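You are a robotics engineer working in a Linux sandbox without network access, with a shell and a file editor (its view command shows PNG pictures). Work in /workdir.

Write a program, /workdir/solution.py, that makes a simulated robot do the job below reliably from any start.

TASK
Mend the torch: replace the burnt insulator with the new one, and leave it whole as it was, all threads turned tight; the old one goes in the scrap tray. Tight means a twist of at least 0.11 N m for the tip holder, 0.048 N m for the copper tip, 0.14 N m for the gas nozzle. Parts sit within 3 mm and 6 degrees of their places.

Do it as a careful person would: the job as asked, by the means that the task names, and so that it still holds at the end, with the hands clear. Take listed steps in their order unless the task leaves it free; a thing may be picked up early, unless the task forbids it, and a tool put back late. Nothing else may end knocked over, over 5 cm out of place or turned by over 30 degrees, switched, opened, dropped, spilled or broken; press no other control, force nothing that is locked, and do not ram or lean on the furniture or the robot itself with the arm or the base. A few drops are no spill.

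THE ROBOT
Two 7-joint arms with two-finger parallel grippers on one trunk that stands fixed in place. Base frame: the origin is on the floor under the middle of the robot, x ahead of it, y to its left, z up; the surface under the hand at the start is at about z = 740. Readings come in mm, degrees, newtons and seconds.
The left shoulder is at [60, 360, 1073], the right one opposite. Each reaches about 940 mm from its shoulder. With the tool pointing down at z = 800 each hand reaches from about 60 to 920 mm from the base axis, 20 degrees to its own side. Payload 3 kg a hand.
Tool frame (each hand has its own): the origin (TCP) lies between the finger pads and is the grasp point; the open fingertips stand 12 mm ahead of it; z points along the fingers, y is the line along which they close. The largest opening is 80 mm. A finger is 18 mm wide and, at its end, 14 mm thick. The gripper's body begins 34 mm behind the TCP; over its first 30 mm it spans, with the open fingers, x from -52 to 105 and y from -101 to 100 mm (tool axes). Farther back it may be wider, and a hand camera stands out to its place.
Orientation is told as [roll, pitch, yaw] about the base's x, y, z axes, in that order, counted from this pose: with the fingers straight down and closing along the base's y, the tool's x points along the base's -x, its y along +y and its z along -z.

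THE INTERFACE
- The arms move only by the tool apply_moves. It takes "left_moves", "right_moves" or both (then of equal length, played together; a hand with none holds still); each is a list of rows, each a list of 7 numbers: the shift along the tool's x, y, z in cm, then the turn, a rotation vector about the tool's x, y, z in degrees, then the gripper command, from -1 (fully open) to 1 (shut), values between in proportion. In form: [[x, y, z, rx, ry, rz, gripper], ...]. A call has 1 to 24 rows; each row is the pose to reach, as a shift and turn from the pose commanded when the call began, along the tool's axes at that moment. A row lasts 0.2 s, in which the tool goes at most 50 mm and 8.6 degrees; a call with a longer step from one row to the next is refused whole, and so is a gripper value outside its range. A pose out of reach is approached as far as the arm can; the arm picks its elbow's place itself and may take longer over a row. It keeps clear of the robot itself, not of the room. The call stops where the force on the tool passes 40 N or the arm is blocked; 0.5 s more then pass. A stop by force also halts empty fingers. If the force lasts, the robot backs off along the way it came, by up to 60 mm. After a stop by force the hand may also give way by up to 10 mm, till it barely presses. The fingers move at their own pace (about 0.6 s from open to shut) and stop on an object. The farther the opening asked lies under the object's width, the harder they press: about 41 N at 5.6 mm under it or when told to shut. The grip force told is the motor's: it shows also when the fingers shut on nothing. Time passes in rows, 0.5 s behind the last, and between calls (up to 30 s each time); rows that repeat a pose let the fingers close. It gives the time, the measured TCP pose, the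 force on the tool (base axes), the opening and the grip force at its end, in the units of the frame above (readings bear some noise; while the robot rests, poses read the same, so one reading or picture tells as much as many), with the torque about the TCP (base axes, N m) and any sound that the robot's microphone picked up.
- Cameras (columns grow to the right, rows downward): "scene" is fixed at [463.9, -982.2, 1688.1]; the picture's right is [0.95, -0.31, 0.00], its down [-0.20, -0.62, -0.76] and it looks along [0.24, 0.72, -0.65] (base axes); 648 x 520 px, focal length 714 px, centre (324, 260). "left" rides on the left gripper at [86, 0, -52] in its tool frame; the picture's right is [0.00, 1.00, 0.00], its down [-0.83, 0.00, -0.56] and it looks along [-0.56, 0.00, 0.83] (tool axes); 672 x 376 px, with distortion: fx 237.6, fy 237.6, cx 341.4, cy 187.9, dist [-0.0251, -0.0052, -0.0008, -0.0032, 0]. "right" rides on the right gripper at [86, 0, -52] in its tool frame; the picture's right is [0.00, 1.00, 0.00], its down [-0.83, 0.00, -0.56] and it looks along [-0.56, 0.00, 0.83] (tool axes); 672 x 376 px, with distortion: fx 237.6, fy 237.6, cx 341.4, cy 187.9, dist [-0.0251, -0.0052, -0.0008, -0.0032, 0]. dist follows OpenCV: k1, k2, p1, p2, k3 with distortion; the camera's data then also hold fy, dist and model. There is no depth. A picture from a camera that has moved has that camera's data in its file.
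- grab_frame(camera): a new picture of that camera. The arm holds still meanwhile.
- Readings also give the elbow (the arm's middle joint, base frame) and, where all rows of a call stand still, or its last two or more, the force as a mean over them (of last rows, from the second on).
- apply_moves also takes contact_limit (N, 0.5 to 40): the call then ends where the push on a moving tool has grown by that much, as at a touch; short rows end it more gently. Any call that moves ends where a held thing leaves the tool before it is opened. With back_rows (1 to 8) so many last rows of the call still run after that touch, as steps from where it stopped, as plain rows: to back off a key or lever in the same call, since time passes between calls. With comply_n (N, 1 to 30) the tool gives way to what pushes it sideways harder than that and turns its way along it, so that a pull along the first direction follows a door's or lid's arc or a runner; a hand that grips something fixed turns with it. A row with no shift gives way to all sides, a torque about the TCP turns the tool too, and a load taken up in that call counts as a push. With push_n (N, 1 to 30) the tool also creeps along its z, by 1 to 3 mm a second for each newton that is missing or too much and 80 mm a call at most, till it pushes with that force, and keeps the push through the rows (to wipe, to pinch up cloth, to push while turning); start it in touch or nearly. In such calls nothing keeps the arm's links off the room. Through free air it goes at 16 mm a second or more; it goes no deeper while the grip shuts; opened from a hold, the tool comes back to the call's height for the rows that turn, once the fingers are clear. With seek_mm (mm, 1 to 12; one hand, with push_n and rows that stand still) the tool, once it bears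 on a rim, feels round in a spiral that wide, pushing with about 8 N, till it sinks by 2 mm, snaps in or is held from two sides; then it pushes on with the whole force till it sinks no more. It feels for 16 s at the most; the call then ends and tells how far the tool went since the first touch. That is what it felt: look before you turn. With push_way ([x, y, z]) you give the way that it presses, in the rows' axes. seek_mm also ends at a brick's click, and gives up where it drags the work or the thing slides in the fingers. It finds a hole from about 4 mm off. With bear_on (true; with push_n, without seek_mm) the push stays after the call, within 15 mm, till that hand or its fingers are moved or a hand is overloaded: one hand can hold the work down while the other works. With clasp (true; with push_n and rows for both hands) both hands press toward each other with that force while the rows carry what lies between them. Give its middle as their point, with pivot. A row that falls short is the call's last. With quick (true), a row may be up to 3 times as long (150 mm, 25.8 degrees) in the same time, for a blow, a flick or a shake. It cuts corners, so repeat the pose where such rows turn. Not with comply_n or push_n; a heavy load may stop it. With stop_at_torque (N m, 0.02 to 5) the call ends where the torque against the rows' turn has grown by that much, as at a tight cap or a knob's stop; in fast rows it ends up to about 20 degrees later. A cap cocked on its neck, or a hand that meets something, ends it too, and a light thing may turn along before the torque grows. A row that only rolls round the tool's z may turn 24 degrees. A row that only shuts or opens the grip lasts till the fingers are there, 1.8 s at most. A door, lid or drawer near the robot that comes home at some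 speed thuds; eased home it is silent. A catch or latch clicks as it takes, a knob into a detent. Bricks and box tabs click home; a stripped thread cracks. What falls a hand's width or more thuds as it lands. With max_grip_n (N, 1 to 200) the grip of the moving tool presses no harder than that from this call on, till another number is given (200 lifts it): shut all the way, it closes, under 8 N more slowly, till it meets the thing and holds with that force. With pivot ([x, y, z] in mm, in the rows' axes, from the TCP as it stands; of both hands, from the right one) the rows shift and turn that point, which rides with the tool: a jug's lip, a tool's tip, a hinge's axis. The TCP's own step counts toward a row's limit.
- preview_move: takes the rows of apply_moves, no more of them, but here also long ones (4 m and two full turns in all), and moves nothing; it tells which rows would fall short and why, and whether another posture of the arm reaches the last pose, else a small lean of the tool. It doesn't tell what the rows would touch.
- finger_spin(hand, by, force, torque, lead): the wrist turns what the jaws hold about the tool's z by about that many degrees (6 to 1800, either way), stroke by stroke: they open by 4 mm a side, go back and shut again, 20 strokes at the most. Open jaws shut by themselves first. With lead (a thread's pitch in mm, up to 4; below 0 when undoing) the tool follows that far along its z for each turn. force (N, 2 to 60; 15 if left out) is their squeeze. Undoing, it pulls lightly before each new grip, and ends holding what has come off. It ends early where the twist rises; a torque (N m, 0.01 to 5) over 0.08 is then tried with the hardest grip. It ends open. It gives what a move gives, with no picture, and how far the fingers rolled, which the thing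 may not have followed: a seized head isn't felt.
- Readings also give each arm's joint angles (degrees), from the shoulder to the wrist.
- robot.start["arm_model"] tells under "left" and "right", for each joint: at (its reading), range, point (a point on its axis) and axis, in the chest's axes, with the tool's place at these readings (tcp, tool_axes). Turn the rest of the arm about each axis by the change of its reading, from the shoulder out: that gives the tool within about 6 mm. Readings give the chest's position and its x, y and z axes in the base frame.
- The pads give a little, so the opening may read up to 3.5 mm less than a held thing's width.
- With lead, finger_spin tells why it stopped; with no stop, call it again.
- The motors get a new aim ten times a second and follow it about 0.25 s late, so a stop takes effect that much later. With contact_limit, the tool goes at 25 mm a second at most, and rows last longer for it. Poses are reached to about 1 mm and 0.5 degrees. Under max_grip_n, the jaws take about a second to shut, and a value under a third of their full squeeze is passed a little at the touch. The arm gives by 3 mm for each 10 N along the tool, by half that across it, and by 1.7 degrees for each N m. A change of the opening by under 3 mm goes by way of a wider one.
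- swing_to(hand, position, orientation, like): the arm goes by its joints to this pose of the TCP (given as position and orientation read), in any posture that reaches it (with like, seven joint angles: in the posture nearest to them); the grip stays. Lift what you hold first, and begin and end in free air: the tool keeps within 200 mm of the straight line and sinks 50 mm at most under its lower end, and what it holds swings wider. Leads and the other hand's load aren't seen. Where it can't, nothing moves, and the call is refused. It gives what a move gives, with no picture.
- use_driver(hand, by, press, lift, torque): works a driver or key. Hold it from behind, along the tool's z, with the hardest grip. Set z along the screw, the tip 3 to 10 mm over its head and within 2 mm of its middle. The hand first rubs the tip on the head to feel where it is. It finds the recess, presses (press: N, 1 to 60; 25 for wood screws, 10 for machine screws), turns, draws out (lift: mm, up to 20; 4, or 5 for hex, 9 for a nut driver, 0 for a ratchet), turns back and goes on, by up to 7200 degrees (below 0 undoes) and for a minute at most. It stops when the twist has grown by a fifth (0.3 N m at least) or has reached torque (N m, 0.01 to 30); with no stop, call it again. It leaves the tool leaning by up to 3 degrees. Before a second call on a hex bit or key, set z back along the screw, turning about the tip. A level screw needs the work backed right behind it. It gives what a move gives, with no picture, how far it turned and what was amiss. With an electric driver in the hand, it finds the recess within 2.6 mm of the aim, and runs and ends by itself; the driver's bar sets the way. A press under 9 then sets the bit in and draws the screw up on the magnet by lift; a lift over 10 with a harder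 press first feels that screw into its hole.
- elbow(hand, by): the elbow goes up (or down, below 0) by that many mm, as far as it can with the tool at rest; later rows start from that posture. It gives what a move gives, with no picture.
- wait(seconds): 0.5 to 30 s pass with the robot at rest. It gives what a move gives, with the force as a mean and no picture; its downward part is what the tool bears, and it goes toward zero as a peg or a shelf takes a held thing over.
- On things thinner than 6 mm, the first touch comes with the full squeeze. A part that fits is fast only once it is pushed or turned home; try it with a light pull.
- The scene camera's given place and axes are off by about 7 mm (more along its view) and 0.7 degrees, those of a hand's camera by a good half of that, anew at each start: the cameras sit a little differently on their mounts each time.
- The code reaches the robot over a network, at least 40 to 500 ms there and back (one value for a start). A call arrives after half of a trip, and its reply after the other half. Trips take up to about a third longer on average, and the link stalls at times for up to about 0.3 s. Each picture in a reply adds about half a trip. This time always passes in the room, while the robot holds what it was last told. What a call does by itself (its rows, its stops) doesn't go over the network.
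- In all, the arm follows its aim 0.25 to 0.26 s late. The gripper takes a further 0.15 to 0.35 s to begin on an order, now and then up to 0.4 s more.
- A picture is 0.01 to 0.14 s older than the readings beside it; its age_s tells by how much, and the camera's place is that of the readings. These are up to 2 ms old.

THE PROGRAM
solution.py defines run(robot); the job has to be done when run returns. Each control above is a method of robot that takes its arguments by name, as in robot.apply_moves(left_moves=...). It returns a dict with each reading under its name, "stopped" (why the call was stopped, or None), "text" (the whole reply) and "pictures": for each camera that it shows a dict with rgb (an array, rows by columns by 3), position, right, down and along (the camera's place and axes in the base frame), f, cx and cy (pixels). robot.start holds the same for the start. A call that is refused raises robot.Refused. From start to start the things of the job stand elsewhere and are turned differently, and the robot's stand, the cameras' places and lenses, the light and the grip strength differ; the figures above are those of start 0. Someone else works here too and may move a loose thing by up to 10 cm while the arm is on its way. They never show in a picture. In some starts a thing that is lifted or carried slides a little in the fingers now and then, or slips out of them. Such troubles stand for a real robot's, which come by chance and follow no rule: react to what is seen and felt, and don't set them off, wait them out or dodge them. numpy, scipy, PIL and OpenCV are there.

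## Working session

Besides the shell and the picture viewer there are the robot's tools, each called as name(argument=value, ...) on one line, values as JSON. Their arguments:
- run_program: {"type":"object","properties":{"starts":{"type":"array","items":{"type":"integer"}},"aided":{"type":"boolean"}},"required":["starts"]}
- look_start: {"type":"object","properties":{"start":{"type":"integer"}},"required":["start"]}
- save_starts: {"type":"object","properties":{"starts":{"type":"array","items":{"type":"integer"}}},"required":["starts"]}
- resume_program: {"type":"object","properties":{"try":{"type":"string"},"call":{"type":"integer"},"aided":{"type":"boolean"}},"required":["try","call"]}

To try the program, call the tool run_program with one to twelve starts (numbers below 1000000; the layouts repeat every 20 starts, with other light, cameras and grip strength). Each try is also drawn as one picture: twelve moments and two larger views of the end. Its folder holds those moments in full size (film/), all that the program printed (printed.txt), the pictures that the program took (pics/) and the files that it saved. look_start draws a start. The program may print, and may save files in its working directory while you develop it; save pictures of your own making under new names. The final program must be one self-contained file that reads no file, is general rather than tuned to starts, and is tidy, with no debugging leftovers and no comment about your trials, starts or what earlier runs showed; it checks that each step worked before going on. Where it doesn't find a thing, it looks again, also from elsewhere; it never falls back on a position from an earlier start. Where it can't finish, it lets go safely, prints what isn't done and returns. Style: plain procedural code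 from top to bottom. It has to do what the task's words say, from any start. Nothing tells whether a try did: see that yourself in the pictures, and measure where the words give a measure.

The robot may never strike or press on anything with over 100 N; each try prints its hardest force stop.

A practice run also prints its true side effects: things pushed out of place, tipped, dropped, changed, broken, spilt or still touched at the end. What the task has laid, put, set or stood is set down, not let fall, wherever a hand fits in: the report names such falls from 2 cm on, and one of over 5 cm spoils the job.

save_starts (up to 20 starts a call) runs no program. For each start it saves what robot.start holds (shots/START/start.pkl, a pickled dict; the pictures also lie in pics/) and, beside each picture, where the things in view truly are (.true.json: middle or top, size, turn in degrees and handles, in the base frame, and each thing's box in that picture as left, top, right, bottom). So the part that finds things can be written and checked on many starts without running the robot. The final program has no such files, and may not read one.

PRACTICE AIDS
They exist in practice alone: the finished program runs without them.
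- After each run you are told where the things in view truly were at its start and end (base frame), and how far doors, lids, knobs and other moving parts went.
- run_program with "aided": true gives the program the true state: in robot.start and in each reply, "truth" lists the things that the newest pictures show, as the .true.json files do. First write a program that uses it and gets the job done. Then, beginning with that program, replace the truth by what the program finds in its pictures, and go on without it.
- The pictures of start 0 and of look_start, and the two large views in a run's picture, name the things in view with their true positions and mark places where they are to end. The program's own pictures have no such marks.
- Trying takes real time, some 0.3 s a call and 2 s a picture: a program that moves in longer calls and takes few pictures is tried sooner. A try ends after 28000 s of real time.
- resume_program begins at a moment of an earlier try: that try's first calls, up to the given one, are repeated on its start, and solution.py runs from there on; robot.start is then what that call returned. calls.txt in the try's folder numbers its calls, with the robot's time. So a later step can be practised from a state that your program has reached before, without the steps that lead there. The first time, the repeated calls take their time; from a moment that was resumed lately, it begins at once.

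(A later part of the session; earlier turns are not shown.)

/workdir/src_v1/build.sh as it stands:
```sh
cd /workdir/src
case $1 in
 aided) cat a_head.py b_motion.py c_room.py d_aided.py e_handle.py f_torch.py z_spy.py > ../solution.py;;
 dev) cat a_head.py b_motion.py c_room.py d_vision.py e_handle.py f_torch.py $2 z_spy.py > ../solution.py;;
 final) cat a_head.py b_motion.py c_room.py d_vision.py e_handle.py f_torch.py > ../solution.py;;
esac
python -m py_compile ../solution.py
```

```bash
cd /workdir/src && cat e_handle.py f_torch.py z_spy.py build.sh ed.py
```

```text
# ---------------------------------------------------------------- picking up and setting down

def holds(hand, name):
    return abs(float(reading(hand, 'opening')) - PARTS[name]['width']) < 3.0


def take_load(hand, name, foot, axis):
    axes = ARMS[hand]['axes']
    ARMS[hand]['load'] = dict(name=name, foot=axes.T @ (foot - reading(hand, 'position')), axis=axes.T @ axis)


def tips_below(pitch):
    """How far the fingertips reach below the TCP."""
    return FINGER_TIP * np.cos(np.radians(pitch)) + 9 * abs(np.sin(np.radians(pitch)))


def grasp_pose(hand, name):
    """The best pose in which the hand can close on a part on the table.

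    A lying part is best taken with the hand leaning toward its top: leaning back then stands it up.
    """
    foot, axis = LOOSE[name]
    if axis[2] > 0.5:
        point = foot + PARTS[name]['grip'] * UP
        ways = [(yaw, pitch, 0.5 * abs(pitch) + 8 * bool(pitch) + 0.03 * abs(yaw - facing(hand, point)))
                for yaw in yaw_choices(hand, point) for pitch in (0, 6, -6, 12, -12, 18, -18, 24, 30, 36, 42)]
    else:
        point = foot + min(PARTS[name]['grip'], length_of(name) - 2) * axis
        ahead, back = (wrist_yaw(hand, point, bearing(axis) + turn) for turn in (0, 180))
        ways = [(ahead, 50, 0), (ahead, 45, 3)]
        ways += [(yaw, pitch, 40 + 0.3 * abs(pitch)) for yaw in (ahead, back) for pitch in (0, 12, -12, 24, 36)]
        ways = [way for way in ways if abs(way[0] - np.mean(yaw_choices(hand, point))) < 150]
    poses = [(at_height(point, max(point[2], TABLE + tips_below(pitch) + 2.5)), yaw, pitch, cost)
             for yaw, pitch, cost in ways]
    return best_pose(hand, poses, PARTS[name]['width'] + 14, obstacles(skip=[name]))


def top_of(name):
    return part_points(name, *LOOSE[name])[:, 2].max()


def pick_up(hand, name):
    """Take a part from the table; False where this hand cannot get at it."""
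    width = PARTS[name]['width']
    for _ in range(7):
        pose = grasp_pose(hand, name)
        if pose is None:
            return False
        _, place, yaw, pitch = pose
        travel(hand, at_height(place, top_of(name) + 45), yaw, pitch, gap=width + 30)
        foot, axis = LOOSE[name]
        sight(hand, name)
        shift = LOOSE[name][0] - foot
        if np.linalg.norm(shift) > 4 or LOOSE[name][1] @ axis < 0.995:
            note('MOVED', name, shift)
            continue
        place = place + shift
        over = at_height(place, top_of(name) + 20)
        move(hand, over, gap=width + 14)
        settle(hand, over, 2.0)
        if not move(hand, place, step=4, contact_limit=5):
            settle(hand, place, 1.2)
            set_gap(hand, 0, max_grip_n=CARRY_GRIP)
            if holds(hand, name):
                take_load(hand, name, *LOOSE.pop(name))
                move(hand, place + (slack_of(name) + 15) * UP, step=10)
                look(hand)  # dev
                return True
            set_gap(hand, width + 14)
        note('MISSED', name)
        move(hand, over)
    raise Trouble('the %s could not be picked up' % name)


def let_go(hand):
    """Open the fingers a little and lift them clear of the part."""
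    arm = ARMS[hand]
    name = arm['load']['name']
    top = (arm['place'] + part_points(**arm['load']) @ arm['axes'].T)[:, 2].max()
    set_gap(hand, PARTS[name]['width'] + 12)
    arm['load'] = None
    move(hand, at_height(arm['place'], top + 40), step=15)


def pose_over(load, spot, yaw, pitch):
    """Where the TCP is when the held part comes to rest with its foot over the spot."""
    axes = tool_axes(yaw, pitch)
    below = max(-(part_points(**load) @ axes.T)[:, 2].min(), tips_below(pitch))
    return at_height(spot - axes @ load['foot'], spot[2] + below)


def standing_pose(hand, spots):
    """The best pose that stands the held part on one of the spots (place, cost)."""
    load = ARMS[hand]['load']
    part = PARTS[load['name']]
    upright = -np.degrees(np.arctan2(-load['axis'][0], -load['axis'][2]))
    leans = [lean for lean in (0, 4, -4, 8, -8, 14, -14, 21, -21, 28)
             if abs(lean) <= part['rights'] and abs(upright + lean) < 52]
    poses = [(pose_over(load, spot, yaw, upright + lean), yaw, upright + lean,
              cost + 0.6 * abs(lean) + 0.03 * abs(yaw - facing(hand, spot)))
             for spot, cost in spots for lean in leans for yaw in yaw_choices(hand, spot, 15)]
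    return best_pose(hand, poses, part['width'] + 12, obstacles())


def lying_pose(hand, spot):
    """The pose that lays the held part down again with its top to the side, from where it can be stood up."""
    load, pitch = ARMS[hand]['load'], ARMS[hand]['pitch']
    yaw = wrist_yaw(hand, spot, facing(hand, spot) - 90 * SIDE[hand] - bearing(tool_axes(0, pitch) @ load['axis']))
    return best_pose(hand, [(pose_over(load, spot, yaw, pitch), yaw, pitch, 0)], 40, obstacles())


def hover(hand, place, yaw, pitch, extra=0.0):
    """Carry the part over the place, high enough even if it has slid in the fingers."""
    travel(hand, place + (slack_of(ARMS[hand]['load']['name']) + 15 + extra) * UP, yaw, pitch)


def set_down(hand, place):
    """From above the place, sink until the held part rests, and let it go there."""
    load = ARMS[hand]['load']
    move(hand, place + 8 * UP, step=4, contact_limit=4)
    if not lower_until_touch(hand, place[2] - 12, force=3, step=1.2):
        raise Trouble('found nothing to set the %s on' % load['name'])
    note('touch', round(reading(hand, 'position')[2] - place[2], 1))
    foot = at_height(place + ARMS[hand]['axes'] @ load['foot'], TABLE)
    let_go(hand)
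    LOOSE[load['name']] = (foot, UP)


def park(hand, hands=None):
    """Put the held part on a free spot of the table, standing if the hand can turn it so."""
    name = ARMS[hand]['load']['name']
    for _ in range(5):
        spot = free_spot(hands or [hand], WORLD['axis'])
        pose = standing_pose(hand, [(spot, 0)]) or lying_pose(hand, spot)
        if pose:
            hover(hand, *pose[1:], extra=20)
            if is_bare(look(hand), spot):
                set_down(hand, pose[1])
                sight(hand, name)
                return
        note('SPOT REFUSED', spot, pose)
        WORLD['table'] = WORLD['table'][np.linalg.norm(WORLD['table'] - spot, axis=1) > 45]
    raise Trouble('there is no room to put the %s down' % name)


def hand_over(hand):
    """Put the held part where both hands reach, and make way for the other hand."""
    park(hand, HANDS)
    rest(hand)


def fetch(hand, name):
    """Get a part from the table into the hand, held along the fingers."""
    for _ in range(6):
        if not pick_up(hand, name):
            rest(hand)
            if not pick_up(other(hand), name):
                raise Trouble('the %s is out of reach' % name)
            hand_over(other(hand))
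        elif ARMS[hand]['load']['axis'][2] > -0.999:
            park(hand)
        else:
            return
    raise Trouble('the %s could not be stood up' % name)


def in_tray(place):
    middle, yaw = WORLD['tray']
    return (np.abs(np.array([heading(yaw), heading(yaw + 90)]) @ (place - middle)) < TRAY_HALF - 6).all()


def put_in_tray(hand):
    """Set the held part down in the tray; False where this hand cannot get there."""
    for _ in range(6):
        middle, yaw = WORLD['tray']
        pose = standing_pose(hand, [(at_height(middle + x * heading(yaw) + y * heading(yaw + 90), TRAY_FLOOR),
                                     0.15 * np.hypot(x, y)) for x in (0, -16, 16, -32, 32) for y in (0, -18, 18)])
        if pose is None:
            return False
        hover(hand, *pose[1:], extra=65)
        sight_tray(hand)
        if apart(middle, WORLD['tray'][0]) < 5:
            name = ARMS[hand]['load']['name']
            set_down(hand, pose[1])
            move(hand, ARMS[hand]['place'] + 40 * UP)
            view = look(hand)
            sight_tray(hand, [view])
            sight(hand, name, [view])
            return True
    raise Trouble('the tray does not keep its place')


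# ---------------------------------------------------------------- work on the torch

def on_axis(z):
    return at_height(WORLD['axis'], z)


def foot_height(name, turns):
    """The height of a part's foot on the torch when it is screwed on by so many turns."""
    part = PARTS[name]
    return TABLE + part['seat'] + part['lead'] * np.clip(part['turns'] - turns, 0, part['turns'])


def grip_place(name):
    return on_axis(foot_height(name, STACK[name]) + PARTS[name]['grip'])


def stroke_ends(hand):
    """The lowest and the highest yaw between which the hand can turn freely on the torch."""
    place, blocks, fingers = on_axis(STUD_TOP + 18), obstacles(skip=['stack']), finger_points(40)
    ends = []
    for way in (-1, 1):
        yaw = facing(hand, place) + 30 * way
        while abs(yaw - facing(hand, place)) < 89 and clearance(place, yaw + 10 * way, 0, fingers, blocks) > 12:
            yaw += 10 * way
        ends.append(yaw)
    return ends


def reach_onto_torch(hand, name, place, yaw):
    """Come down over the torch with the fingers open for a part."""
    over = on_axis(stack_top() + 35)
    travel(hand, over, yaw, gap=PARTS[name]['width'] + 16)
    settle(hand, over, 2.0)
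    if move(hand, place, step=5, contact_limit=6):
        raise Trouble('the fingers met something on the way to the ' + name)
    settle(hand, place, 1.2)


def grip(hand, name, force):
    set_gap(hand, 0, max_grip_n=force)
    if not holds(hand, name):
        raise Trouble('the %s is not between the fingers' % name)


def leave_torch(hand, name):
    set_gap(hand, PARTS[name]['width'] + 14)
    move(hand, on_axis(stack_top() + 40), step=15)


def feel_axis(hand, name):
    """Pinch the part from two sides: each time the fingers draw the TCP onto its middle."""
    ahead = facing(hand, WORLD['axis'])
    reach_onto_torch(hand, name, grip_place(name), ahead + 45)
    for yaw in (ahead + 45, ahead - 45):
        move(hand, grip_place(name), yaw)
        grip(hand, name, HARD_GRIP)
        across = heading(yaw + 90)
        shift_axis(across * (across @ (reading(hand, 'position') - WORLD['axis'])))
        set_gap(hand, PARTS[name]['width'] + 12)
    note('axis', WORLD['axis'])
    leave_torch(hand, name)


def regrip(hand, name, yaw):
    """Open the fingers a little, turn the hand to the yaw, and shut them hard on the part again."""
    for _ in range(3):
        opened = (*commanded(hand)[:3], PARTS[name]['width'] + 9)
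        ready = (grip_place(name), yaw, 0.0)
        way = [opened] * 2 + straight(opened, (*ready, opened[3]), 5) + [(*ready, 0.0)] * 2
        if not play(hand, way, max_grip_n=HARD_GRIP) and holds(hand, name):
            return
        note('REGRIP FAILED')
    raise Trouble('the %s could not be gripped' % name)


def turn(hand, name, yaw, **options):
    """Turn the gripped part along its thread until the hand has this yaw; tells whether it got there."""
    start = ARMS[hand]['yaw']
    height = foot_height(name, STACK[name] + (start - yaw) / 360) + PARTS[name]['grip']
    stop = move(hand, on_axis(height), yaw, 0.0, **options)
    STACK[name] += (start - ARMS[hand]['yaw']) / 360
    return not stop


def comes_off(hand):
    """Pull lightly: a part that is off its thread rises with the hand."""
    place, before = ARMS[hand]['place'], reading(hand, 'position')[2]
    move(hand, place + 5 * UP, step=1.7)
    if reading(hand, 'position')[2] - before > 2.5 and reading(hand, 'ft_force')[2] > -4:
        return True
    move(hand, place)
    return False


def unscrew(hand, name):
    """Turn a part off its thread, stroke by stroke, and keep hold of it."""
    low, high = stroke_ends(hand)
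    reach_onto_torch(hand, name, grip_place(name), low)
    for _ in range(int(360 * (PARTS[name]['turns'] + 3) / (high - low))):
        regrip(hand, name, low)
        turn(hand, name, high)
        if STACK[name] < 0.3 and comes_off(hand):
            note(name, 'off at', STACK[name])
            return
    raise Trouble('the %s does not come off its thread' % name)


def take_off(hand, name):
    """Free the topmost part of the torch and draw it straight up."""
    if PARTS[name]['turns']:
        unscrew(hand, name)
    else:
        reach_onto_torch(hand, name, grip_place(name), facing(hand, WORLD['axis']))
        grip(hand, name, CARRY_GRIP)
    place = ARMS[hand]['place']
    take_load(hand, name, on_axis(reading(hand, 'position')[2] - PARTS[name]['grip']), UP)
    del STACK[name]
    if move(hand, on_axis(stack_top() + length_of(name) + FINGER_TIP + 10), step=5, contact_limit=12):
        lower_until_touch(hand, place[2] - 10)
        ARMS[hand]['load'], STACK[name] = None, 0.0
        raise Trouble('the %s does not come off' % name)
    look(hand)  # dev


def take(hand, name):
    """Get a part into the hand from wherever it is."""
    if name in STACK:
        take_off(hand, name)
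    else:
        fetch(hand, name)


def slide_on(hand, name, yaw):
    """Lower the held part over the torch as far as it goes; tells by how much the hand then stands too high."""
    below = tool_axes(yaw) @ ARMS[hand]['load']['foot']
    over, home = on_axis(stack_top() + 4) - below, foot_height(name, 0) - below[2]
    hover(hand, over, yaw, 0.0)
    look(hand)  # dev
    if not move(hand, over, step=4, contact_limit=4):
        settle(hand, over)
    if not lower_until_touch(hand, home - 8):
        raise Trouble('the %s has met nothing to rest on' % name)
    note(name, 'high by', round(reading(hand, 'position')[2] - home, 1))
    if reading(hand, 'position')[2] > home + 3:
        play(hand, [commanded(hand)] * 2, push_n=8, seek_mm=3)
        note(name, 'after seek', round(reading(hand, 'position')[2] - home, 1))
    look(hand)  # dev
    return reading(hand, 'position')[2] - home


def mean_twist(hand):
    twists = [reading(hand, 'wrist_torque')[2]]
    for _ in range(2):
        LINK['reply'] = LINK['robot'].wait(seconds=0.5)
        twists.append(reading(hand, 'wrist_torque')[2])
    return np.mean(twists)


def turn_tight(hand, twist, last_yaw, times):
    """Turn the gripped part on in small steps until it has resisted with this twist so many times, or with far more."""
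    while ARMS[hand]['yaw'] > last_yaw:
        move(hand, yaw=ARMS[hand]['yaw'] - 2.5)
        felt = mean_twist(hand) if reading(hand, 'wrist_torque')[2] > 0.7 * twist else 0.0
        times -= felt > twist
        if not times or felt > 1.7 * twist:
            return True
    return False


# ---------------------------------------------------------------- the steps of the job

def strip(hand, name):
    """Take a part off the torch and stand it on the table."""
    if name in STACK:
        take_off(hand, name)
        park(hand)


def scrap(hand, name):
    if name in STACK or not in_tray(LOOSE[name][0]):
        take(hand, name)
        if not put_in_tray(hand):
            hand_over(hand)
            if not pick_up(other(hand), name) or not put_in_tray(other(hand)):
                raise Trouble('the tray is out of reach')
            rest(other(hand))
    if not in_tray(LOOSE[name][0]):
        raise Trouble('the %s is not in the tray' % name)


def put_on(hand, name):
    """Slip a ring onto the torch."""
    take(hand, name)
    if slide_on(hand, name, facing(hand, WORLD['axis'])) > 8:
        raise Trouble('the %s does not go down to its seat' % name)
    let_go(hand)
    STACK[name] = 0.0
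    look(hand)  # dev


def screw_on(hand, name):
    """Set a part on its thread and turn it down, stroke by stroke."""
    part = PARTS[name]
    take(hand, name)
    low, high = stroke_ends(hand)
    slide_on(hand, name, high)
    move(hand, on_axis(reading(hand, 'position')[2] - 1 - part['lead'] * (high - low) / 360), low)
    if comes_off(hand):
        raise Trouble('the thread of the %s has not taken' % name)
    ARMS[hand]['load'], STACK[name] = None, (high - low) / 360
    for _ in range(int(360 * (part['turns'] + 3) / (high - low))):
        regrip(hand, name, high)
        resists = not turn(hand, name, low, stop_at_torque=0.1)
        if STACK[name] > part['turns'] + (-0.2 if resists else 0.4):
            note(name, 'turned', STACK[name] * 360)
            leave_torch(hand, name)
            return
    raise Trouble('the %s jams on its thread' % name)


def tighten_holder(hand, name):
    """The pads slip on the round neck, so take the hexagon, with the hand leaning back to clear the tip."""
    ahead, place = facing(hand, WORLD['axis']), on_axis(TABLE + PARTS[name]['seat'] + 16.5)
    back = -heading(ahead + 45)
    travel(hand, place + 70 * UP + 45 * back, ahead + 45, -47.0, gap=30)
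    move(hand, place + 22 * (UP + back), step=10)
    settle(hand, place + 22 * (UP + back), 1.5)
    if move(hand, place, step=3, contact_limit=5):
        raise Trouble('the fingers met something on the way to the hexagon')
    settle(hand, place, 1.2)
    set_gap(hand, 0, max_grip_n=HARD_GRIP)
    tight = reading(hand, 'opening') > 14 and turn_tight(hand, 0.16, ahead - 45, 3)
    set_gap(hand, 30)
    move(hand, place + 70 * UP - 45 * heading(ARMS[hand]['yaw']), step=12)
    if not tight:
        raise Trouble('the holder is not tight yet')


def tighten(hand, name, above, twist, times):
    """Grip a part on the torch from above, so much higher than usual, and turn it tight."""
    ahead = facing(hand, WORLD['axis'])
    reach_onto_torch(hand, name, grip_place(name) + above * UP, ahead + 30)
    grip(hand, name, HARD_GRIP)
    tight = turn_tight(hand, twist, ahead - 30, times)
    leave_torch(hand, name)
    look(hand)  # dev
    if not tight:
        raise Trouble('it is not tight yet')


def tighten_tip(hand, name):
    tighten(hand, name, 16, 0.07, 3)


def tighten_nozzle(hand, name):
    tighten(hand, name, 0, 0.22, 2)


STEPS = [('find the middle of the torch', feel_axis, 'nozzle'),
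         ('take the gas nozzle off', strip, 'nozzle'),
         ('take the gas diffuser off', strip, 'diffuser'),
         ('take the tip holder off', strip, 'holder'),
         ('put the burnt insulator in the scrap tray', scrap, 'burnt insulator'),
         ('put the new insulator on', put_on, 'new insulator'),
         ('screw the tip holder on', screw_on, 'holder'),
         ('tighten the tip holder', tighten_holder, 'holder'),
         ('tighten the copper tip', tighten_tip, 'holder'),
         ('put the gas diffuser on', put_on, 'diffuser'),
         ('screw the gas nozzle on', screw_on, 'nozzle'),
         ('tighten the gas nozzle', tighten_nozzle, 'nozzle')]


# ---------------------------------------------------------------- after trouble

def find_dropped(hand, name):
    """Find a part that has slipped: back on the torch if it was held over it, or else on the table."""
    if name in STACK or apart(LOOSE[name][0], WORLD['axis']) < 20:
        LOOSE.pop(name, None)
        STACK[name] = 0.0
        reach_onto_torch(hand, name, grip_place(name), facing(hand, WORLD['axis']))
        set_gap(hand, 0, max_grip_n=CARRY_GRIP)
        there = holds(hand, name)
        leave_torch(hand, name)
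        if there:
            return
        del STACK[name]
    sight(hand, name)


def regroup():
    """Put down or let go of what is held, lift the hand clear, and find what has slipped."""
    hand = LINK['hand']
    if ARMS[hand]['load']:
        park(hand, {hand, WORLD['worker']})
    else:
        if ARMS[hand]['gap'] == 0:
            set_gap(hand, min(80.0, float(reading(hand, 'opening')) + 14))
        if ARMS[hand]['place'][2] < stack_top() + 60:
            move(hand, ARMS[hand]['place'] + 60 * UP, step=5, contact_limit=10)
    if 'dropped' in WORLD:
        find_dropped(hand, WORLD['dropped'])
        del WORLD['dropped']
    if hand != WORLD.get('worker', hand):
        rest(hand)


def stand_clear(hand):
    """Put down what is still held, right where the hand is, and take the hand away."""
    if ARMS[hand]['load']:
        lower_until_touch(hand, TABLE)
        let_go(hand)
    rest(hand)


def persist(step, *arguments):
    """Do a step, and after trouble try it again from how things then stand; tells whether it is done."""
    for attempt in range(5):
        try:
            if attempt:
                regroup()
            step(*arguments)
            return True
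        except (Trouble, LINK['robot'].Refused) as trouble:
            print('Trouble:', trouble)
    return False


def run(robot):
    LINK.update(robot=robot, reply=robot.start, hand=HANDS[0])
    STACK.update({name: PARTS[name]['turns'] for name in ('burnt insulator', 'holder', 'diffuser', 'nozzle')})
    for hand in HANDS:
        ARMS[hand] = dict(gap=80.0, load=None, fix=np.zeros(8))
        adopt_measured_pose(hand)
    to_do = list(STEPS)
    if persist(survey):
        while to_do and persist(to_do[0][1], WORLD['worker'], to_do[0][2]):
            del to_do[0]
    WORLD.pop('dropped', None)
    if to_do:
        persist(regroup)
    persist(stand_clear, LINK['hand'])
    print('Not done: ' + '; '.join(words for words, _, _ in to_do) if to_do else 'The torch is mended.')


# ---------------------------------------------------------------- dev logging
import sys as _sys, json as _json, pickle as _pickle
_job = run
_NAMES = {'nozzle': 'gas nozzle', 'diffuser': 'gas diffuser', 'holder': 'tip holder', 'burnt insulator': 'burnt insulator', 'new insulator': 'new insulator'}
class _Spy:
    def __init__(s, robot): s.r = robot; s.start = robot.start; s.Refused = robot.Refused; s.n = 0; s.h = "right"; s.log = open('log.txt', 'w'); s.shots = []
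    def __getattr__(s, name):
        def call(**kw):
            f = _sys._getframe(1); chain = []
            while f and f.f_code.co_name not in ('run', '<module>'):
                if f.f_code.co_name not in ('send', 'play', 'move', 'take_picture', 'look', 'persist'): chain.append(f.f_code.co_name)
                f = f.f_back
            where = '<'.join(chain[:3])
            r = getattr(s.r, name)(**kw); s.n += 1
            if name == 'grab_frame':
                T = r.get('truth', [])
                s.log.write('%3d PIC %s %s | %s\n' % (s.n, kw['camera'], where, '; '.join('%s %s y%d t%s' % (t['name'].split()[0][0] + t['name'].split()[-1][:3], [int(a) for a in t['centre']], t['yaw'], t['tilt']) for t in T if t['name'] not in ('scrap', 'leaflet'))))
                c = kw['camera']
                load = ARMS.get(c, {}).get('load'); t = load and {t['name']: t for t in T}.get(_NAMES[load['name']])
                if t:
                    R = ARMS[c]['axes']; d = R.T @ (t['centre'] - reading(c, 'position')) - load['foot'] - load['axis'] * {'holder': 14, 'nozzle': 41.5, 'diffuser': 7.5}.get(load['name'], 6)
                    lean = t['tilt'] - np.degrees(np.arccos(min(1, (R @ load['axis'])[2])))
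                    if np.linalg.norm(d) > 2.2 or abs(lean) > 2.5: print('SLID', load['name'], d, round(lean), 'pic', s.n)
                s.shots.append(dict(n=s.n, camera=c, where=where, truth=T, reply={k: v for k, v in LINK['reply'].items() if k not in ('pictures', 'text', 'arm_model', 'truth')}, world=_pickle.loads(_pickle.dumps((WORLD, LOOSE))), arm=_pickle.loads(_pickle.dumps(ARMS.get(c))), stack=dict(STACK), axis=WORLD.get('axis')))
                _pickle.dump(s.shots, open('shots.pkl', 'wb'))
            elif name != 'preview_move':
                h = kw.get('hand') or ('left' if 'left_moves' in kw else 'right' if 'right_moves' in kw else s.h); s.h = h
                extra = [l[:220] for l in r['text'].split('\n') if not l.startswith(('left_', 'right_', 'chest', 'time', 'right joints', 'left joints', 'stops so far')) and l != r['stopped']]
                s.log.write('%3d %.0f %s %s %s %s F%s T%.2f op%s/%.0f %s %s\n' % (s.n, r['time'], h[0], where, r[h + '_position'], r[h + '_orientation'], r[h + '_ft_force'], r[h + '_wrist_torque'][2], r[h + '_opening'], r[h + '_finger_force'], (r['stopped'] or '').replace('stopped in ', '').replace('the force on the tool', 'F').replace('(%s hand)' % h, '')[:60], extra or ''))
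            s.log.flush()
            return r
        return call
def run(robot):
    spy = _Spy(robot)
    import builtins
    globals()['print'] = lambda *a: (spy.log.write('   # ' + ' '.join(map(str, a)) + '\n'), builtins.print(*a))
    globals()['note'] = lambda *a: (spy.log.write('   # ' + ' '.join(map(str, a)) + '\n'), str(a[0]).isupper() and builtins.print(*a))
    np.set_printoptions(precision=1, suppress=True)
    _job(spy)
cd /workdir/src
case $1 in
 dev) cat a_head.py b_motion.py c_room.py d_vision.py e_handle.py f_torch.py $2 z_spy.py > ../solution.py;;
 final) cat a_head.py b_motion.py c_room.py d_vision.py e_handle.py f_torch.py | grep -v '^ *note(' | grep -v '# dev$' > ../solution.py;;
esac
python -m py_compile ../solution.py
import re
def sub(f, a, b):
    s = open(f).read(); assert s.count(a) == 1, (f, a, s.count(a)); open(f, 'w').write(s.replace(a, b))
def redef(f, name, new):
    s = open(f).read(); m = re.search(r'^def %s\(.*?(?=^\S|\Z)' % name, s, re.S | re.M); assert m, name
    tail = '\n\n\n' if m.end() < len(s) else '\n'
    open(f, 'w').write(s[:m.start()] + (new.strip('\n') + tail if new.strip() else '') + s[m.end():])
```

```bash
cd /workdir && ls runs/ | tail -30; grep -h "# find\|lying" runs/026_*/log.txt runs/025_*/log.txt | awk '{print $NF}' | sort -n | uniq -c | head -50; for r in runs/026_*; do echo $r $(grep -c settle $r/log.txt) $(grep "high by\|after seek" $r/log.txt | tr -d '\n#'); done
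```

```text
023_start3
023_start4
023_start5
023_start7
024_start12
024_start13
024_start14
024_start15
024_start16
024_start17
024_start19
024_start20
024_start21
024_start22
024_start24
024_start26
025_start12
025_start19
026_start27
026_start28
026_start29
026_start30
026_start31
026_start32
026_start33
026_start34
026_start35
026_start36
026_start37
026_start38
      1 0.27
      1 0.28
      1 0.32
      2 0.33
      1 0.34
      1 0.44
      1 0.45
      2 0.62
      3 0.63
      1 0.64
      1 0.65
      1 0.66
      1 0.67
      2 0.68
      1 0.7
      2 0.74
      2 0.8
      2 0.84
      2 0.85
      1 0.86
      4 0.87
      1 0.88
      3 0.89
      1 0.9
      6 0.91
      5 0.92
     10 0.93
     29 0.94
     35 0.95
     15 0.96
     13 0.97
      5 0.98
      5 0.99
      2 1.0
runs/026_start27 0 new insulator high by -0.2 holder high by 2.6 diffuser high by -0.2 nozzle high by 0.0
runs/026_start28 1 new insulator high by 0.1 holder high by 0.3 diffuser high by 16.8 diffuser after seek 1.7 nozzle high by 16.6 nozzle after seek -0.2
runs/026_start29 11 new insulator high by -0.2 holder high by 1.0 holder high by 0.1 diffuser high by 19.3 diffuser after seek -0.1 nozzle high by 0.1
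runs/026_start30 0 new insulator high by -0.2 holder high by 0.1 diffuser high by 14.8 diffuser after seek -0.3 nozzle high by -0.4
runs/026_start31 1 new insulator high by 0.1 holder high by 0.5 diffuser high by -0.1 nozzle high by -0.5
runs/026_start32 18 new insulator high by 0.1 holder high by 0.4 diffuser high by -0.1 nozzle high by 44.7 nozzle after seek 43.6
runs/026_start33 5 new insulator high by -0.1 holder high by 0.4 diffuser high by 14.6 diffuser after seek -0.2 nozzle high by 0.0
runs/026_start34 26 new insulator high by 0.1 holder high by 0.3 diffuser high by 0.1 nozzle high by -0.1
runs/026_start35 3 new insulator high by 0.0 holder high by 0.2 diffuser high by 14.8 diffuser after seek -0.5 nozzle high by 0.0
runs/026_start36 2 new insulator high by 0.1 holder high by 0.3 diffuser high by 15.0 diffuser after seek -0.2 nozzle high by 0.1
runs/026_start37 15 new insulator high by 13.3 new insulator after seek -0.3 holder high by 0.6 diffuser high by 23.3 diffuser after seek -0.4 nozzle high by 3.3 nozzle after seek 3.3
runs/026_start38 26 new insulator high by 3.2 new insulator after seek -0.1 holder high by 0.6 diffuser high by 7.1 diffuser after seek 0.0 nozzle high by -0.1
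```

```bash
cd /workdir && grep -n "holder high by" runs/026_start29/log.txt | head -3; awk '/holder high by/{f=1} f{print; n++} n>150{exit}' runs/026_start29/log.txt | cut -c1-210
```

```text
183:   # holder high by 1.0
216:   # holder high by 0.1
   # holder high by 1.0
154 PIC right slide_on<screw_on | nins [759, 0, 824] y-31 t0; gdif [470, -9, 747] y-71 t0; thol [760, -3, 851] y84 t0; ctip [760, -3, 877] y84 t0; gnoz [580, -119, 781] y-174 t0; bins [671, 61, 750] y-123 t0; s
   # SLID holder [2.5 0.9 0. ] 0 pic 154
155 321 r screw_on [760.2, -0.3, 863.6] [0.1, -0.2, -62.6] F[2.5, -0.8, 1.9] T-0.02 op12.1/30  
156 322 r comes_off<screw_on [759.8, -0.1, 867.0] [-0.1, -0.2, -62.8] F[0.2, 0.4, -0.9] T0.00 op12.1/30  
   # Trouble: the thread of the holder has not taken
157 324 r travel<hover<park [760.2, -1.2, 933.0] [-0.1, -0.2, -62.8] F[-0.2, 0.4, -1.5] T0.02 op12.1/31  
158 327 r travel<hover<park [619.3, -269.4, 932.7] [0.0, 0.0, 14.1] F[-1.2, -0.3, -1.4] T0.02 op12.1/30  
159 328 r travel<hover<park [619.3, -269.2, 842.7] [0.0, 0.0, 14.0] F[0.2, 1.1, -0.3] T-0.01 op12.1/30  
160 PIC right park<regroup | nins [759, 0, 824] y-31 t0; thol [618, -270, 829] y-23 t5; ctip [616, -270, 855] y-23 t5; gnoz [580, -119, 781] y-174 t0; bins [671, 61, 750] y-123 t0; stra [669, 62, 755] y65 t0
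   # SLID holder [ 1.8 -0.1  0.8] 5 pic 160
161 332 r set_down<park<regroup [619.4, -269.9, 775.0] [0.0, 0.0, 14.0] F[0.3, 0.0, -0.2] T0.01 op12.1/30  
162 335 r lower_until_touch<set_down<park [619.7, -270.2, 768.1] [0.0, 0.0, 14.0] F[0.7, 0.1, -0.8] T0.02 op12.1/30 row 8 : F changed by as much as was asked; the commanded pos 
   # touch 1.2
163 336 r set_gap<let_go<set_down [619.7, -270.2, 768.1] [0.0, 0.0, 14.0] F[-0.1, 0.5, 0.5] T0.01 op24.3/0  
164 338 r let_go<set_down<park [619.4, -268.9, 836.2] [0.0, 0.0, 14.0] F[0.0, 1.1, -0.5] T0.02 op24.3/0  
165 PIC right sight<park<regroup | nins [759, 0, 824] y-31 t0; thol [620, -270, 754] y-23 t0; ctip [620, -270, 780] y-23 t0; gnoz [580, -119, 781] y-174 t0; bins [671, 61, 750] y-123 t0; stra [669, 62, 755] y65
   # find holder [ 622.  -270.   767.6] 0.93
166 340 r travel<pick_up<fetch [622.2, -269.6, 840.1] [0.0, 0.1, 9.0] F[0.3, 0.1, 0.3] T0.00 op42.0/0  
167 PIC right sight<pick_up<fetch | nins [759, 0, 824] y-31 t0; thol [620, -270, 754] y-23 t0; ctip [620, -270, 780] y-23 t0; gnoz [580, -119, 781] y-174 t0; bins [671, 61, 750] y-123 t0; stra [669, 62, 755] y6
   # find holder [ 621.8 -269.9  767.6] 0.93
168 341 r pick_up<fetch<take [622.1, -269.8, 815.8] [0.0, 0.3, 9.0] F[-1.1, 0.1, 0.3] T-0.01 op26.4/0  
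169 344 r pick_up<fetch<take [621.5, -270.2, 767.2] [0.0, 0.3, 9.0] F[-0.4, -0.3, -0.2] T0.01 op26.4/0  
170 346 r set_gap<pick_up<fetch [621.4, -270.3, 767.3] [0.0, 0.3, 9.0] F[0.9, 0.0, -0.5] T-0.02 op12.6/27  
171 348 r pick_up<fetch<take [621.4, -269.6, 822.1] [0.0, 0.3, 9.0] F[-0.3, -0.4, -0.7] T-0.01 op12.6/27  
172 PIC right pick_up<fetch<take | nins [759, 0, 824] y-31 t0; thol [619, -270, 809] y-23 t0; ctip [619, -270, 835] y-23 t0; gnoz [580, -119, 781] y-174 t0; bins [671, 61, 750] y-123 t0; stra [669, 62, 755] y65
   # SLID holder [ 2.6 -0.1 -0.2] 0 pic 172
173 350 r travel<hover<slide_on [621.6, -270.1, 926.9] [0.0, 0.2, 9.1] F[1.1, -0.3, -0.7] T0.00 op12.6/27  
174 353 r travel<hover<slide_on [760.1, 0.3, 926.4] [0.0, 0.3, 117.1] F[0.3, -0.4, -0.8] T0.00 op12.6/27  
175 354 r travel<hover<slide_on [760.1, 0.5, 923.9] [-0.1, 0.3, 117.0] F[-0.2, 0.5, -0.2] T0.01 op12.6/27  
176 PIC right slide_on<screw_on | nins [759, 0, 824] y-31 t0; gdif [470, -9, 747] y-71 t0; thol [761, -1, 911] y85 t0; ctip [761, -1, 937] y85 t0; gnoz [580, -119, 781] y-174 t0; bins [671, 61, 750] y-123 t0; s
177 358 r slide_on<screw_on [760.3, -0.4, 869.5] [-0.1, 0.3, 116.9] F[0.4, 0.4, -0.3] T0.02 op11.8/27  
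178 359 r lower_until_touch<slide_on<screw_on [759.4, 1.2, 863.4] [-0.1, 0.3, 117.0] F[-0.7, 4.3, 1.0] T0.04 op12.3/27 row 5 : F changed by as much as was asked; the commanded pos 
   # holder high by 0.1
179 PIC right slide_on<screw_on | nins [759, 0, 824] y-31 t0; gdif [470, -9, 747] y-71 t0; thol [760, 0, 850] y80 t0; ctip [760, 0, 876] y80 t0; gnoz [580, -119, 781] y-174 t0; bins [671, 61, 750] y-123 t0; str
180 362 r screw_on [760.7, -1.3, 862.6] [0.1, -0.1, -63.0] F[-2.0, -4.0, 2.1] T0.02 op12.3/27  
181 363 r comes_off<screw_on [760.7, -1.3, 862.6] [0.1, -0.1, -63.0] F[4.3, -1.5, -5.8] T-0.03 op12.3/27  
182 364 r comes_off<screw_on [760.7, -1.3, 862.6] [0.1, -0.1, -63.0] F[0.9, -2.9, 2.2] T0.01 op12.3/27  
183 368 r regrip<screw_on [760.2, -0.3, 861.8] [0.1, -0.2, 117.3] F[1.8, 0.4, 0.0] T0.01 op12.2/40  
184 370 r turn<screw_on [759.9, 0.5, 861.0] [0.2, -0.1, -62.7] F[3.3, 2.5, 0.2] T0.01 op12.2/41  
185 375 r regrip<screw_on [760.6, -0.9, 862.4] [0.0, 0.2, 117.3] F[1.0, -0.6, 1.6] T0.00 op12.2/40  
186 377 r turn<screw_on [759.7, 0.8, 861.5] [0.0, 0.3, -62.9] F[-1.2, 1.9, 2.0] T0.02 op12.2/40  
187 381 r regrip<screw_on [760.1, -0.2, 860.3] [-0.1, 0.2, 117.1] F[0.1, -1.4, 0.1] T0.02 op12.2/40  
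188 383 r turn<screw_on [759.9, 0.0, 859.5] [0.1, 0.1, -62.8] F[0.3, 0.4, 0.4] T0.00 op12.2/40  
189 388 r regrip<screw_on [760.0, -0.3, 859.7] [-0.1, 0.1, 117.2] F[-0.6, -0.5, -0.2] T0.00 op12.2/40  
190 390 r turn<screw_on [760.0, -0.2, 859.0] [0.0, 0.0, -62.8] F[1.0, -0.1, -0.2] T-0.02 op12.2/40  
191 394 r regrip<screw_on [759.8, 0.1, 859.0] [0.1, 0.1, 117.2] F[2.0, 2.0, -0.3] T0.02 op12.2/40  
192 396 r turn<screw_on [759.8, -0.3, 858.1] [0.1, 0.1, -62.7] F[-0.7, -0.2, -0.5] T0.01 op12.2/40  
193 400 r regrip<screw_on [760.1, -0.2, 858.7] [0.2, 0.1, 117.3] F[-0.7, -1.6, 0.0] T0.02 op12.2/40  
194 403 r turn<screw_on [759.9, 0.1, 858.0] [0.0, 0.0, -62.9] F[-0.4, -0.6, 2.4] T-0.04 op12.2/40  
195 407 r regrip<screw_on [759.8, 0.1, 857.1] [-0.2, 0.1, 117.1] F[2.9, 1.5, -0.7] T0.00 op12.2/41  
196 410 r turn<screw_on [759.9, 0.0, 856.0] [0.0, -0.1, -62.8] F[0.5, 0.7, -0.4] T0.02 op12.2/40  
197 414 r regrip<screw_on [759.8, 0.2, 858.0] [0.0, 0.1, 117.4] F[-0.3, 0.9, 1.9] T0.01 op12.2/40  
198 415 r turn<screw_on [759.9, -0.2, 858.2] [0.0, 0.1, 105.1] F[-0.4, 0.0, 0.3] T0.10 op12.2/41 row 2 : the torque grew by the amount asked; the commanded p 
   # holder turned 1452.1221685393978
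199 417 r set_gap<leave_torch<screw_on [760.0, -0.1, 857.3] [0.0, 0.1, 104.6] F[-0.3, -0.4, -0.7] T0.00 op26.9/0  
200 419 r leave_torch<screw_on [759.5, 0.8, 924.0] [0.0, 0.1, 104.6] F[0.6, 0.4, 0.4] T-0.04 op26.9/0  
201 421 r travel<tighten_holder [745.7, -43.0, 915.7] [0.2, -47.0, 71.7] F[0.3, -0.1, 0.5] T0.04 op30.1/0  
202 423 r tighten_holder [752.4, -21.2, 867.4] [0.2, -47.0, 71.7] F[0.6, 0.1, 0.2] T0.00 op30.1/0  
203 426 r tighten_holder [759.7, 0.3, 844.7] [0.2, -47.0, 71.7] F[0.0, 0.0, -0.7] T0.03 op30.1/0  
204 427 r settle<tighten_holder [759.5, 0.5, 844.7] [0.3, -47.0, 71.7] F[-0.4, 1.0, 1.0] T0.00 op30.1/0  
205 428 r settle<tighten_holder [759.4, 0.6, 844.7] [0.3, -47.0, 71.7] F[0.6, 0.1, 0.6] T0.02 op30.1/0  
206 429 r settle<tighten_holder [760.3, -0.0, 846.1] [0.3, -47.0, 71.7] F[-0.2, 0.4, 0.0] T-0.01 op30.1/0  
207 430 r set_gap<tighten_holder [760.0, 0.2, 847.5] [0.2, -47.0, 71.8] F[-1.0, 1.1, 2.3] T0.00 op18.7/40  
208 431 r turn_tight<tighten_holder [760.0, 0.2, 847.5] [0.2, -47.0, 69.7] F[-1.7, 0.5, 1.1] T0.21 op18.7/40  
209 432 r mean_twist<turn_tight<tighten_holder [760.0, 0.2, 847.5] [0.2, -47.0, 69.5] F[-1.7, 1.0, 0.4] T0.13 op18.7/40  
210 433 r mean_twist<turn_tight<tighten_holder [760.0, 0.2, 847.5] [0.2, -47.0, 69.5] F[-3.2, 1.0, 0.7] T0.09 op18.7/40  
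211 434 r turn_tight<tighten_holder [759.9, -0.0, 847.5] [0.2, -47.1, 67.3] F[-3.7, 0.3, 0.7] T0.27 op18.7/40  
212 435 r mean_twist<turn_tight<tighten_holder [759.9, -0.0, 847.5] [0.2, -47.1, 67.0] F[-4.1, 0.3, 1.3] T0.10 op18.7/41  
213 436 r mean_twist<turn_tight<tighten_holder [759.9, -0.0, 847.5] [0.1, -47.1, 67.0] F[-3.8, 1.2, 0.9] T0.09 op18.7/40  
214 437 r turn_tight<tighten_holder [759.7, -0.3, 847.5] [0.0, -47.2, 64.5] F[-3.6, -0.2, 0.9] T0.21 op18.7/40  
215 438 r mean_twist<turn_tight<tighten_holder [759.7, -0.3, 847.5] [0.0, -47.1, 64.4] F[-3.4, 0.2, -0.3] T0.04 op18.7/40  
216 439 r mean_twist<turn_tight<tighten_holder [759.7, -0.3, 847.5] [0.0, -47.1, 64.3] F[-2.9, 0.2, 0.0] T0.10 op18.7/40  
217 440 r turn_tight<tighten_holder [759.8, -0.7, 847.3] [0.0, -47.1, 62.0] F[-5.3, 1.6, -0.4] T0.09 op18.7/40  
218 441 r turn_tight<tighten_holder [759.9, -0.4, 847.3] [0.0, -47.1, 59.5] F[-5.1, -0.1, 0.6] T0.11 op18.7/40  
219 442 r turn_tight<tighten_holder [759.9, -0.3, 847.3] [0.0, -47.0, 57.3] F[-4.1, 0.5, -0.5] T0.17 op18.7/40  
220 443 r mean_twist<turn_tight<tighten_holder [760.0, -0.3, 847.3] [0.0, -47.0, 57.1] F[-3.9, 1.0, 0.1] T0.07 op18.7/40  
221 444 r mean_twist<turn_tight<tighten_holder [760.0, -0.3, 847.3] [0.0, -47.0, 57.1] F[-3.4, 0.5, 0.4] T0.09 op18.7/40  
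222 445 r turn_tight<tighten_holder [760.0, -0.2, 847.3] [0.0, -47.1, 54.5] F[-2.9, 0.4, -0.1] T0.08 op18.1/39  
223 446 r turn_tight<tighten_holder [760.1, 0.2, 847.2] [0.0, -47.1, 51.8] F[-3.6, 1.8, 0.0] T0.10 op18.2/40  
224 446 r turn_tight<tighten_holder [760.2, 0.3, 847.2] [0.0, -47.2, 49.6] F[-0.8, 0.7, 0.0] T0.03 op18.0/40  
225 447 r turn_tight<tighten_holder [760.4, 0.3, 847.2] [0.0, -47.3, 46.8] F[0.8, 0.3, 0.4] T0.03 op17.5/40  
226 448 r turn_tight<tighten_holder [760.2, 0.1, 847.2] [0.0, -47.3, 44.5] F[-0.3, 0.5, 0.1] T-0.11 op17.3/40  
227 449 r turn_tight<tighten_holder [760.0, 0.0, 847.2] [-0.2, -47.1, 41.7] F[-0.1, 2.8, 0.1] T-0.19 op16.8/40  
228 450 r turn_tight<tighten_holder [760.1, 0.1, 847.2] [-0.1, -47.1, 39.4] F[-1.5, 1.7, -0.6] T-0.16 op16.8/40  
229 451 r turn_tight<tighten_holder [760.3, 0.3, 847.2] [-0.3, -47.1, 37.2] F[-0.5, -0.1, -0.4] T-0.06 op16.7/40  
230 452 r turn_tight<tighten_holder [760.1, 0.2, 847.2] [-0.3, -47.1, 34.9] F[-1.4, 0.9, 0.9] T0.18 op16.5/40  
231 453 r mean_twist<turn_tight<tighten_holder [760.1, 0.2, 847.2] [-0.3, -47.1, 34.7] F[-0.1, -1.0, -0.3] T0.02 op16.4/41  
232 454 r mean_twist<turn_tight<tighten_holder [760.1, 0.2, 847.2] [-0.4, -47.1, 34.7] F[-0.7, -1.3, 1.6] T0.12 op16.4/40  
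233 455 r turn_tight<tighten_holder [760.1, 0.2, 847.2] [-0.1, -46.9, 32.5] F[0.4, -1.2, -0.1] T0.19 op16.4/40  
234 456 r mean_twist<turn_tight<tighten_holder [760.1, 0.2, 847.2] [-0.1, -46.9, 32.3] F[-0.6, -2.4, -0.8] T-0.03 op16.4/40  
235 457 r mean_twist<turn_tight<tighten_holder [760.1, 0.2, 847.2] [-0.1, -46.9, 32.2] F[0.4, -0.1, 0.0] T-0.09 op16.4/40  
236 458 r turn_tight<tighten_holder [760.2, 0.3, 847.2] [-0.1, -46.8, 30.2] F[-1.8, -3.2, 0.4] T0.23 op16.5/40  
237 459 r mean_twist<turn_tight<tighten_holder [760.2, 0.3, 847.2] [-0.1, -46.8, 29.9] F[-1.7, 1.0, -0.1] T0.06 op16.4/40  
238 460 r mean_twist<turn_tight<tighten_holder [760.2, 0.3, 847.2] [-0.1, -46.8, 29.9] F[-3.0, 0.0, -0.1] T-0.03 op16.4/40  
239 461 r turn_tight<tighten_holder [760.4, 0.3, 847.2] [0.0, -46.8, 27.5] F[-0.7, 0.1, -0.3] T0.23 op16.5/40  
240 462 r mean_twist<turn_tight<tighten_holder [760.3, 0.3, 847.2] [-0.1, -46.8, 27.3] F[-2.1, -1.6, -0.3] T0.15 op16.5/40  
241 463 r mean_twist<turn_tight<tighten_holder [760.3, 0.3, 847.2] [0.0, -46.8, 27.2] F[-1.3, -2.8, -0.4] T0.17 op16.5/40  
242 464 r turn_tight<tighten_holder [760.5, 0.4, 847.2] [0.0, -46.8, 25.2] F[1.9, -1.7, -1.0] T0.41 op16.6/40  
243 465 r mean_twist<turn_tight<tighten_holder [760.5, 0.4, 847.2] [0.0, -46.8, 24.8] F[1.1, 0.1, -0.3] T0.31 op16.6/40  
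244 466 r mean_twist<turn_tight<tighten_holder [760.5, 0.4, 847.2] [0.1, -46.9, 24.7] F[3.1, 1.4, -0.1] T0.29 op16.6/40  
245 467 r set_gap<tighten_holder [760.4, 0.6, 847.2] [0.1, -46.9, 24.2] F[-0.3, -0.7, -0.3] T0.00 op30.7/0  
246 469 r tighten_holder [719.5, -19.1, 916.4] [0.1, -46.9, 24.2] F[0.1, 0.6, 0.2] T0.04 op30.7/0  
247 472 r travel<reach_onto_torch<tighten [759.5, -0.7, 919.7] [-0.2, 0.0, 57.0] F[0.0, -0.2, 0.3] T0.01 op28.5/0  
248 474 r reach_onto_torch<tighten<tighten_tip [760.5, -0.1, 872.9] [-0.2, -0.2, 56.9] F[0.0, 0.5, -0.3] T-0.02 op28.5/0  
249 476 r set_gap<grip<tighten [760.2, 0.2, 873.0] [-0.2, -0.2, 57.0] F[-1.6, 1.5, 0.6] T0.01 op11.0/40  
250 476 r turn_tight<tighten<tighten_tip [760.1, 0.2, 873.0] [0.0, -0.2, 54.6] F[-0.8, 0.7, -0.4] T0.03 op11.3/40  
251 477 r turn_tight<tighten<tighten_tip [760.1, 0.1, 873.0] [0.0, -0.2, 52.0] F[0.1, -0.7, 0.4] T0.07 op11.3/40  
252 478 r mean_twist<turn_tight<tighten [760.1, 0.1, 873.1] [0.0, -0.2, 52.0] F[-0.6, 0.6, 0.2] T0.10 op11.3/40  
253 480 r mean_twist<turn_tight<tighten [760.1, 0.1, 873.1] [0.0, -0.2, 52.0] F[-0.3, 0.6, 0.4] T0.03 op11.3/40  
254 480 r turn_tight<tighten<tighten_tip [760.1, 0.2, 873.1] [0.0, -0.2, 49.7] F[-0.7, 0.3, 0.9] T0.08 op11.3/40  
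255 482 r mean_twist<turn_tight<tighten [760.1, 0.2, 873.1] [0.0, -0.2, 49.6] F[0.3, -0.3, 0.0] T0.13 op11.3/40  
256 483 r mean_twist<turn_tight<tighten [760.1, 0.2, 873.1] [0.0, -0.2, 49.6] F[0.3, 0.1, -0.3] T0.11 op11.3/40  
257 484 r turn_tight<tighten<tighten_tip [760.3, 0.2, 873.1] [0.0, -0.1, 47.1] F[-2.8, -0.4, 0.2] T0.11 op11.3/40  
258 485 r mean_twist<turn_tight<tighten [760.3, 0.2, 873.1] [0.0, -0.2, 47.1] F[-3.4, -0.1, 0.6] T0.12 op11.3/40  
259 486 r mean_twist<turn_tight<tighten [760.3, 0.2, 873.1] [0.1, -0.1, 47.0] F[-1.8, -0.1, 0.1] T0.06 op11.3/40  
260 487 r turn_tight<tighten<tighten_tip [760.2, 0.2, 873.1] [0.0, -0.1, 44.7] F[-0.8, 0.3, -0.2] T0.11 op11.3/40  
261 488 r mean_twist<turn_tight<tighten [760.2, 0.2, 873.1] [0.0, -0.1, 44.6] F[-0.9, 0.6, 1.0] T0.05 op11.3/40  
262 489 r mean_twist<turn_tight<tighten [760.2, 0.2, 873.1] [0.0, -0.1, 44.6] F[0.7, 0.7, 0.6] T0.06 op11.3/40  
263 490 r set_gap<leave_torch<tighten [760.2, 0.2, 873.1] [0.0, -0.1, 44.6] F[-0.1, -0.2, -0.4] T0.04 op26.4/0  
264 492 r leave_torch<tighten<tighten_tip [759.9, -0.1, 925.8] [0.0, -0.2, 44.6] F[0.5, -0.6, -0.2] T0.00 op26.4/0  
265 PIC right tighten<tighten_tip | nins [759, 0, 824] y-32 t0; thol [760, 0, 844] y58 t0; ctip [760, 0, 870] y58 t0; gnoz [580, -119, 781] y-174 t0; bins [671, 61, 750] y-123 t0; stra [669, 62, 755] y65 t0
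266 494 r travel<pick_up<fetch [472.2, -6.9, 844.9] [-0.2, -0.2, 40.3] F[1.4, 0.2, 0.1] T-0.02 op50.4/0  
267 495 r travel<pick_up<fetch [472.3, -7.0, 800.6] [-0.1, 0.0, 40.4] F[-0.1, -0.7, 1.1] T0.03 op50.4/0  
268 PIC right sight<pick_up<fetch | nins [759, 0, 824] y-32 t0; gdif [470, -9, 747] y-71 t0; ctip [760, 0, 870] y58 t0; gnoz [580, -119, 781] y-174 t0; bins [671, 61, 750] y-123 t0; stra [669, 62, 755] y65 t0
   # find diffuser [471.2  -8.3 747.3] 0.94
269 497 r pick_up<fetch<take [472.2, -5.9, 775.1] [-0.1, 0.0, 40.4] F[-0.3, -0.7, -1.3] T0.01 op34.3/0  
270 498 r settle<pick_up<fetch [471.9, -6.6, 775.2] [-0.1, 0.0, 40.4] F[-0.3, 0.2, 0.8] T0.01 op34.3/0  
271 500 r pick_up<fetch<take [471.9, -6.6, 755.5] [-0.1, 0.0, 40.3] F[0.4, 0.7, -1.0] T0.03 op34.3/0  
272 501 r settle<pick_up<fetch [471.9, -6.6, 755.6] [-0.1, 0.0, 40.4] F[0.4, 0.6, -0.2] T-0.01 op34.3/0  
273 502 r settle<pick_up<fetch [471.7, -6.9, 755.2] [-0.1, 0.0, 40.4] F[0.2, -0.4, -0.5] T-0.03 op34.3/0  
274 503 r settle<pick_up<fetch [471.3, -7.9, 755.1] [-0.1, 0.0, 40.4] F[0.2, -0.3, 0.1] T0.00 op34.3/0  
275 504 r set_gap<pick_up<fetch [471.3, -8.0, 755.1] [-0.1, 0.0, 40.4] F[0.2, 0.0, 0.5] T0.00 op18.9/28  
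276 506 r pick_up<fetch<take [470.8, -7.9, 781.4] [-0.1, 0.0, 40.4] F[0.1, -0.2, 0.4] T-0.05 op18.9/28  
277 PIC right pick_up<fetch<take | nins [759, 0, 824] y-32 t0; gdif [469, -9, 774] y-71 t0; ctip [760, 0, 870] y58 t0; gnoz [580, -119, 781] y-174 t0; stra [669, 62, 755] y65 t0
278 508 r travel<hover<slide_on [470.9, -7.9, 947.2] [-0.1, 0.0, 40.4] F[-0.2, -0.6, 0.0] T0.03 op18.9/28  
279 511 r travel<hover<slide_on [760.1, -2.2, 947.3] [0.1, 0.1, 27.1] F[0.2, 0.1, -0.1] T0.01 op18.9/28  
280 512 r travel<hover<slide_on [759.9, -2.6, 931.8] [0.1, 0.0, 27.1] F[0.2, -0.6, 0.2] T0.00 op18.9/28  
281 PIC right slide_on<put_on | nins [759, 0, 824] y-32 t0; gdif [758, -3, 924] y-84 t0; thol [760, 0, 844] y58 t0; ctip [760, 0, 870] y58 t0; gnoz [580, -119, 781] y-174 t0; bins [671, 61, 750] y-123 t0; stra 
282 514 r slide_on<put_on [760.0, -1.9, 904.5] [0.1, 0.1, 27.1] F[0.4, 0.1, 0.6] T-0.01 op18.9/28  
283 515 r settle<slide_on<put_on [760.0, -1.7, 904.5] [0.1, 0.1, 27.1] F[0.2, 0.0, -0.2] T-0.01 op18.9/28  
284 516 r settle<slide_on<put_on [759.9, -1.4, 904.5] [0.1, 0.1, 27.1] F[0.5, 0.6, -0.3] T0.00 op18.9/28  
285 517 r settle<slide_on<put_on [760.0, 0.4, 904.6] [0.1, 0.1, 27.1] F[0.0, 0.0, 0.2] T0.01 op18.9/28  
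286 521 r lower_until_touch<slide_on<put_on [760.9, 0.5, 876.4] [0.1, 0.1, 27.1] F[1.6, 1.0, -1.6] T0.00 op18.9/28 row 16 : F changed by as much as was asked; the commanded po 
   # diffuser high by 19.3
287 530 r slide_on<put_on [762.0, 1.6, 857.0] [-0.2, 0.1, 26.2] F[-0.1, -1.0, 0.3] T0.03 op18.9/27 row 2 : it sank and bears again, or is held from two sides;  ['the right tool went since the first touch: [0.9,
   # diffuser after seek -0.1
288 PIC right slide_on<put_on | nins [759, 0, 824] y-32 t0; gdif [760, 1, 849] y-84 t0; thol [760, 0, 844] y58 t0; ctip [760, 0, 870] y58 t0; gnoz [580, -119, 781] y-174 t0; bins [671, 61, 750] y-123 t0; stra [
289 531 r set_gap<let_go<put_on [762.1, 1.6, 857.0] [-0.2, 0.0, 26.2] F[0.5, 0.0, -0.1] T0.00 op32.2/0  
290 532 r let_go<put_on [761.8, 1.9, 896.2] [-0.2, 0.0, 26.2] F[-0.6, -0.5, 0.2] T0.01 op32.2/0  
291 PIC right put_on | nins [759, 0, 824] y-32 t0; gdif [760, 1, 849] y-84 t0; thol [760, 0, 844] y58 t0; ctip [760, 0, 870] y58 t0; gnoz [580, -119, 781] y-174 t0; bins [671, 61, 750] y-123 t0; stra [669, 62, 
```

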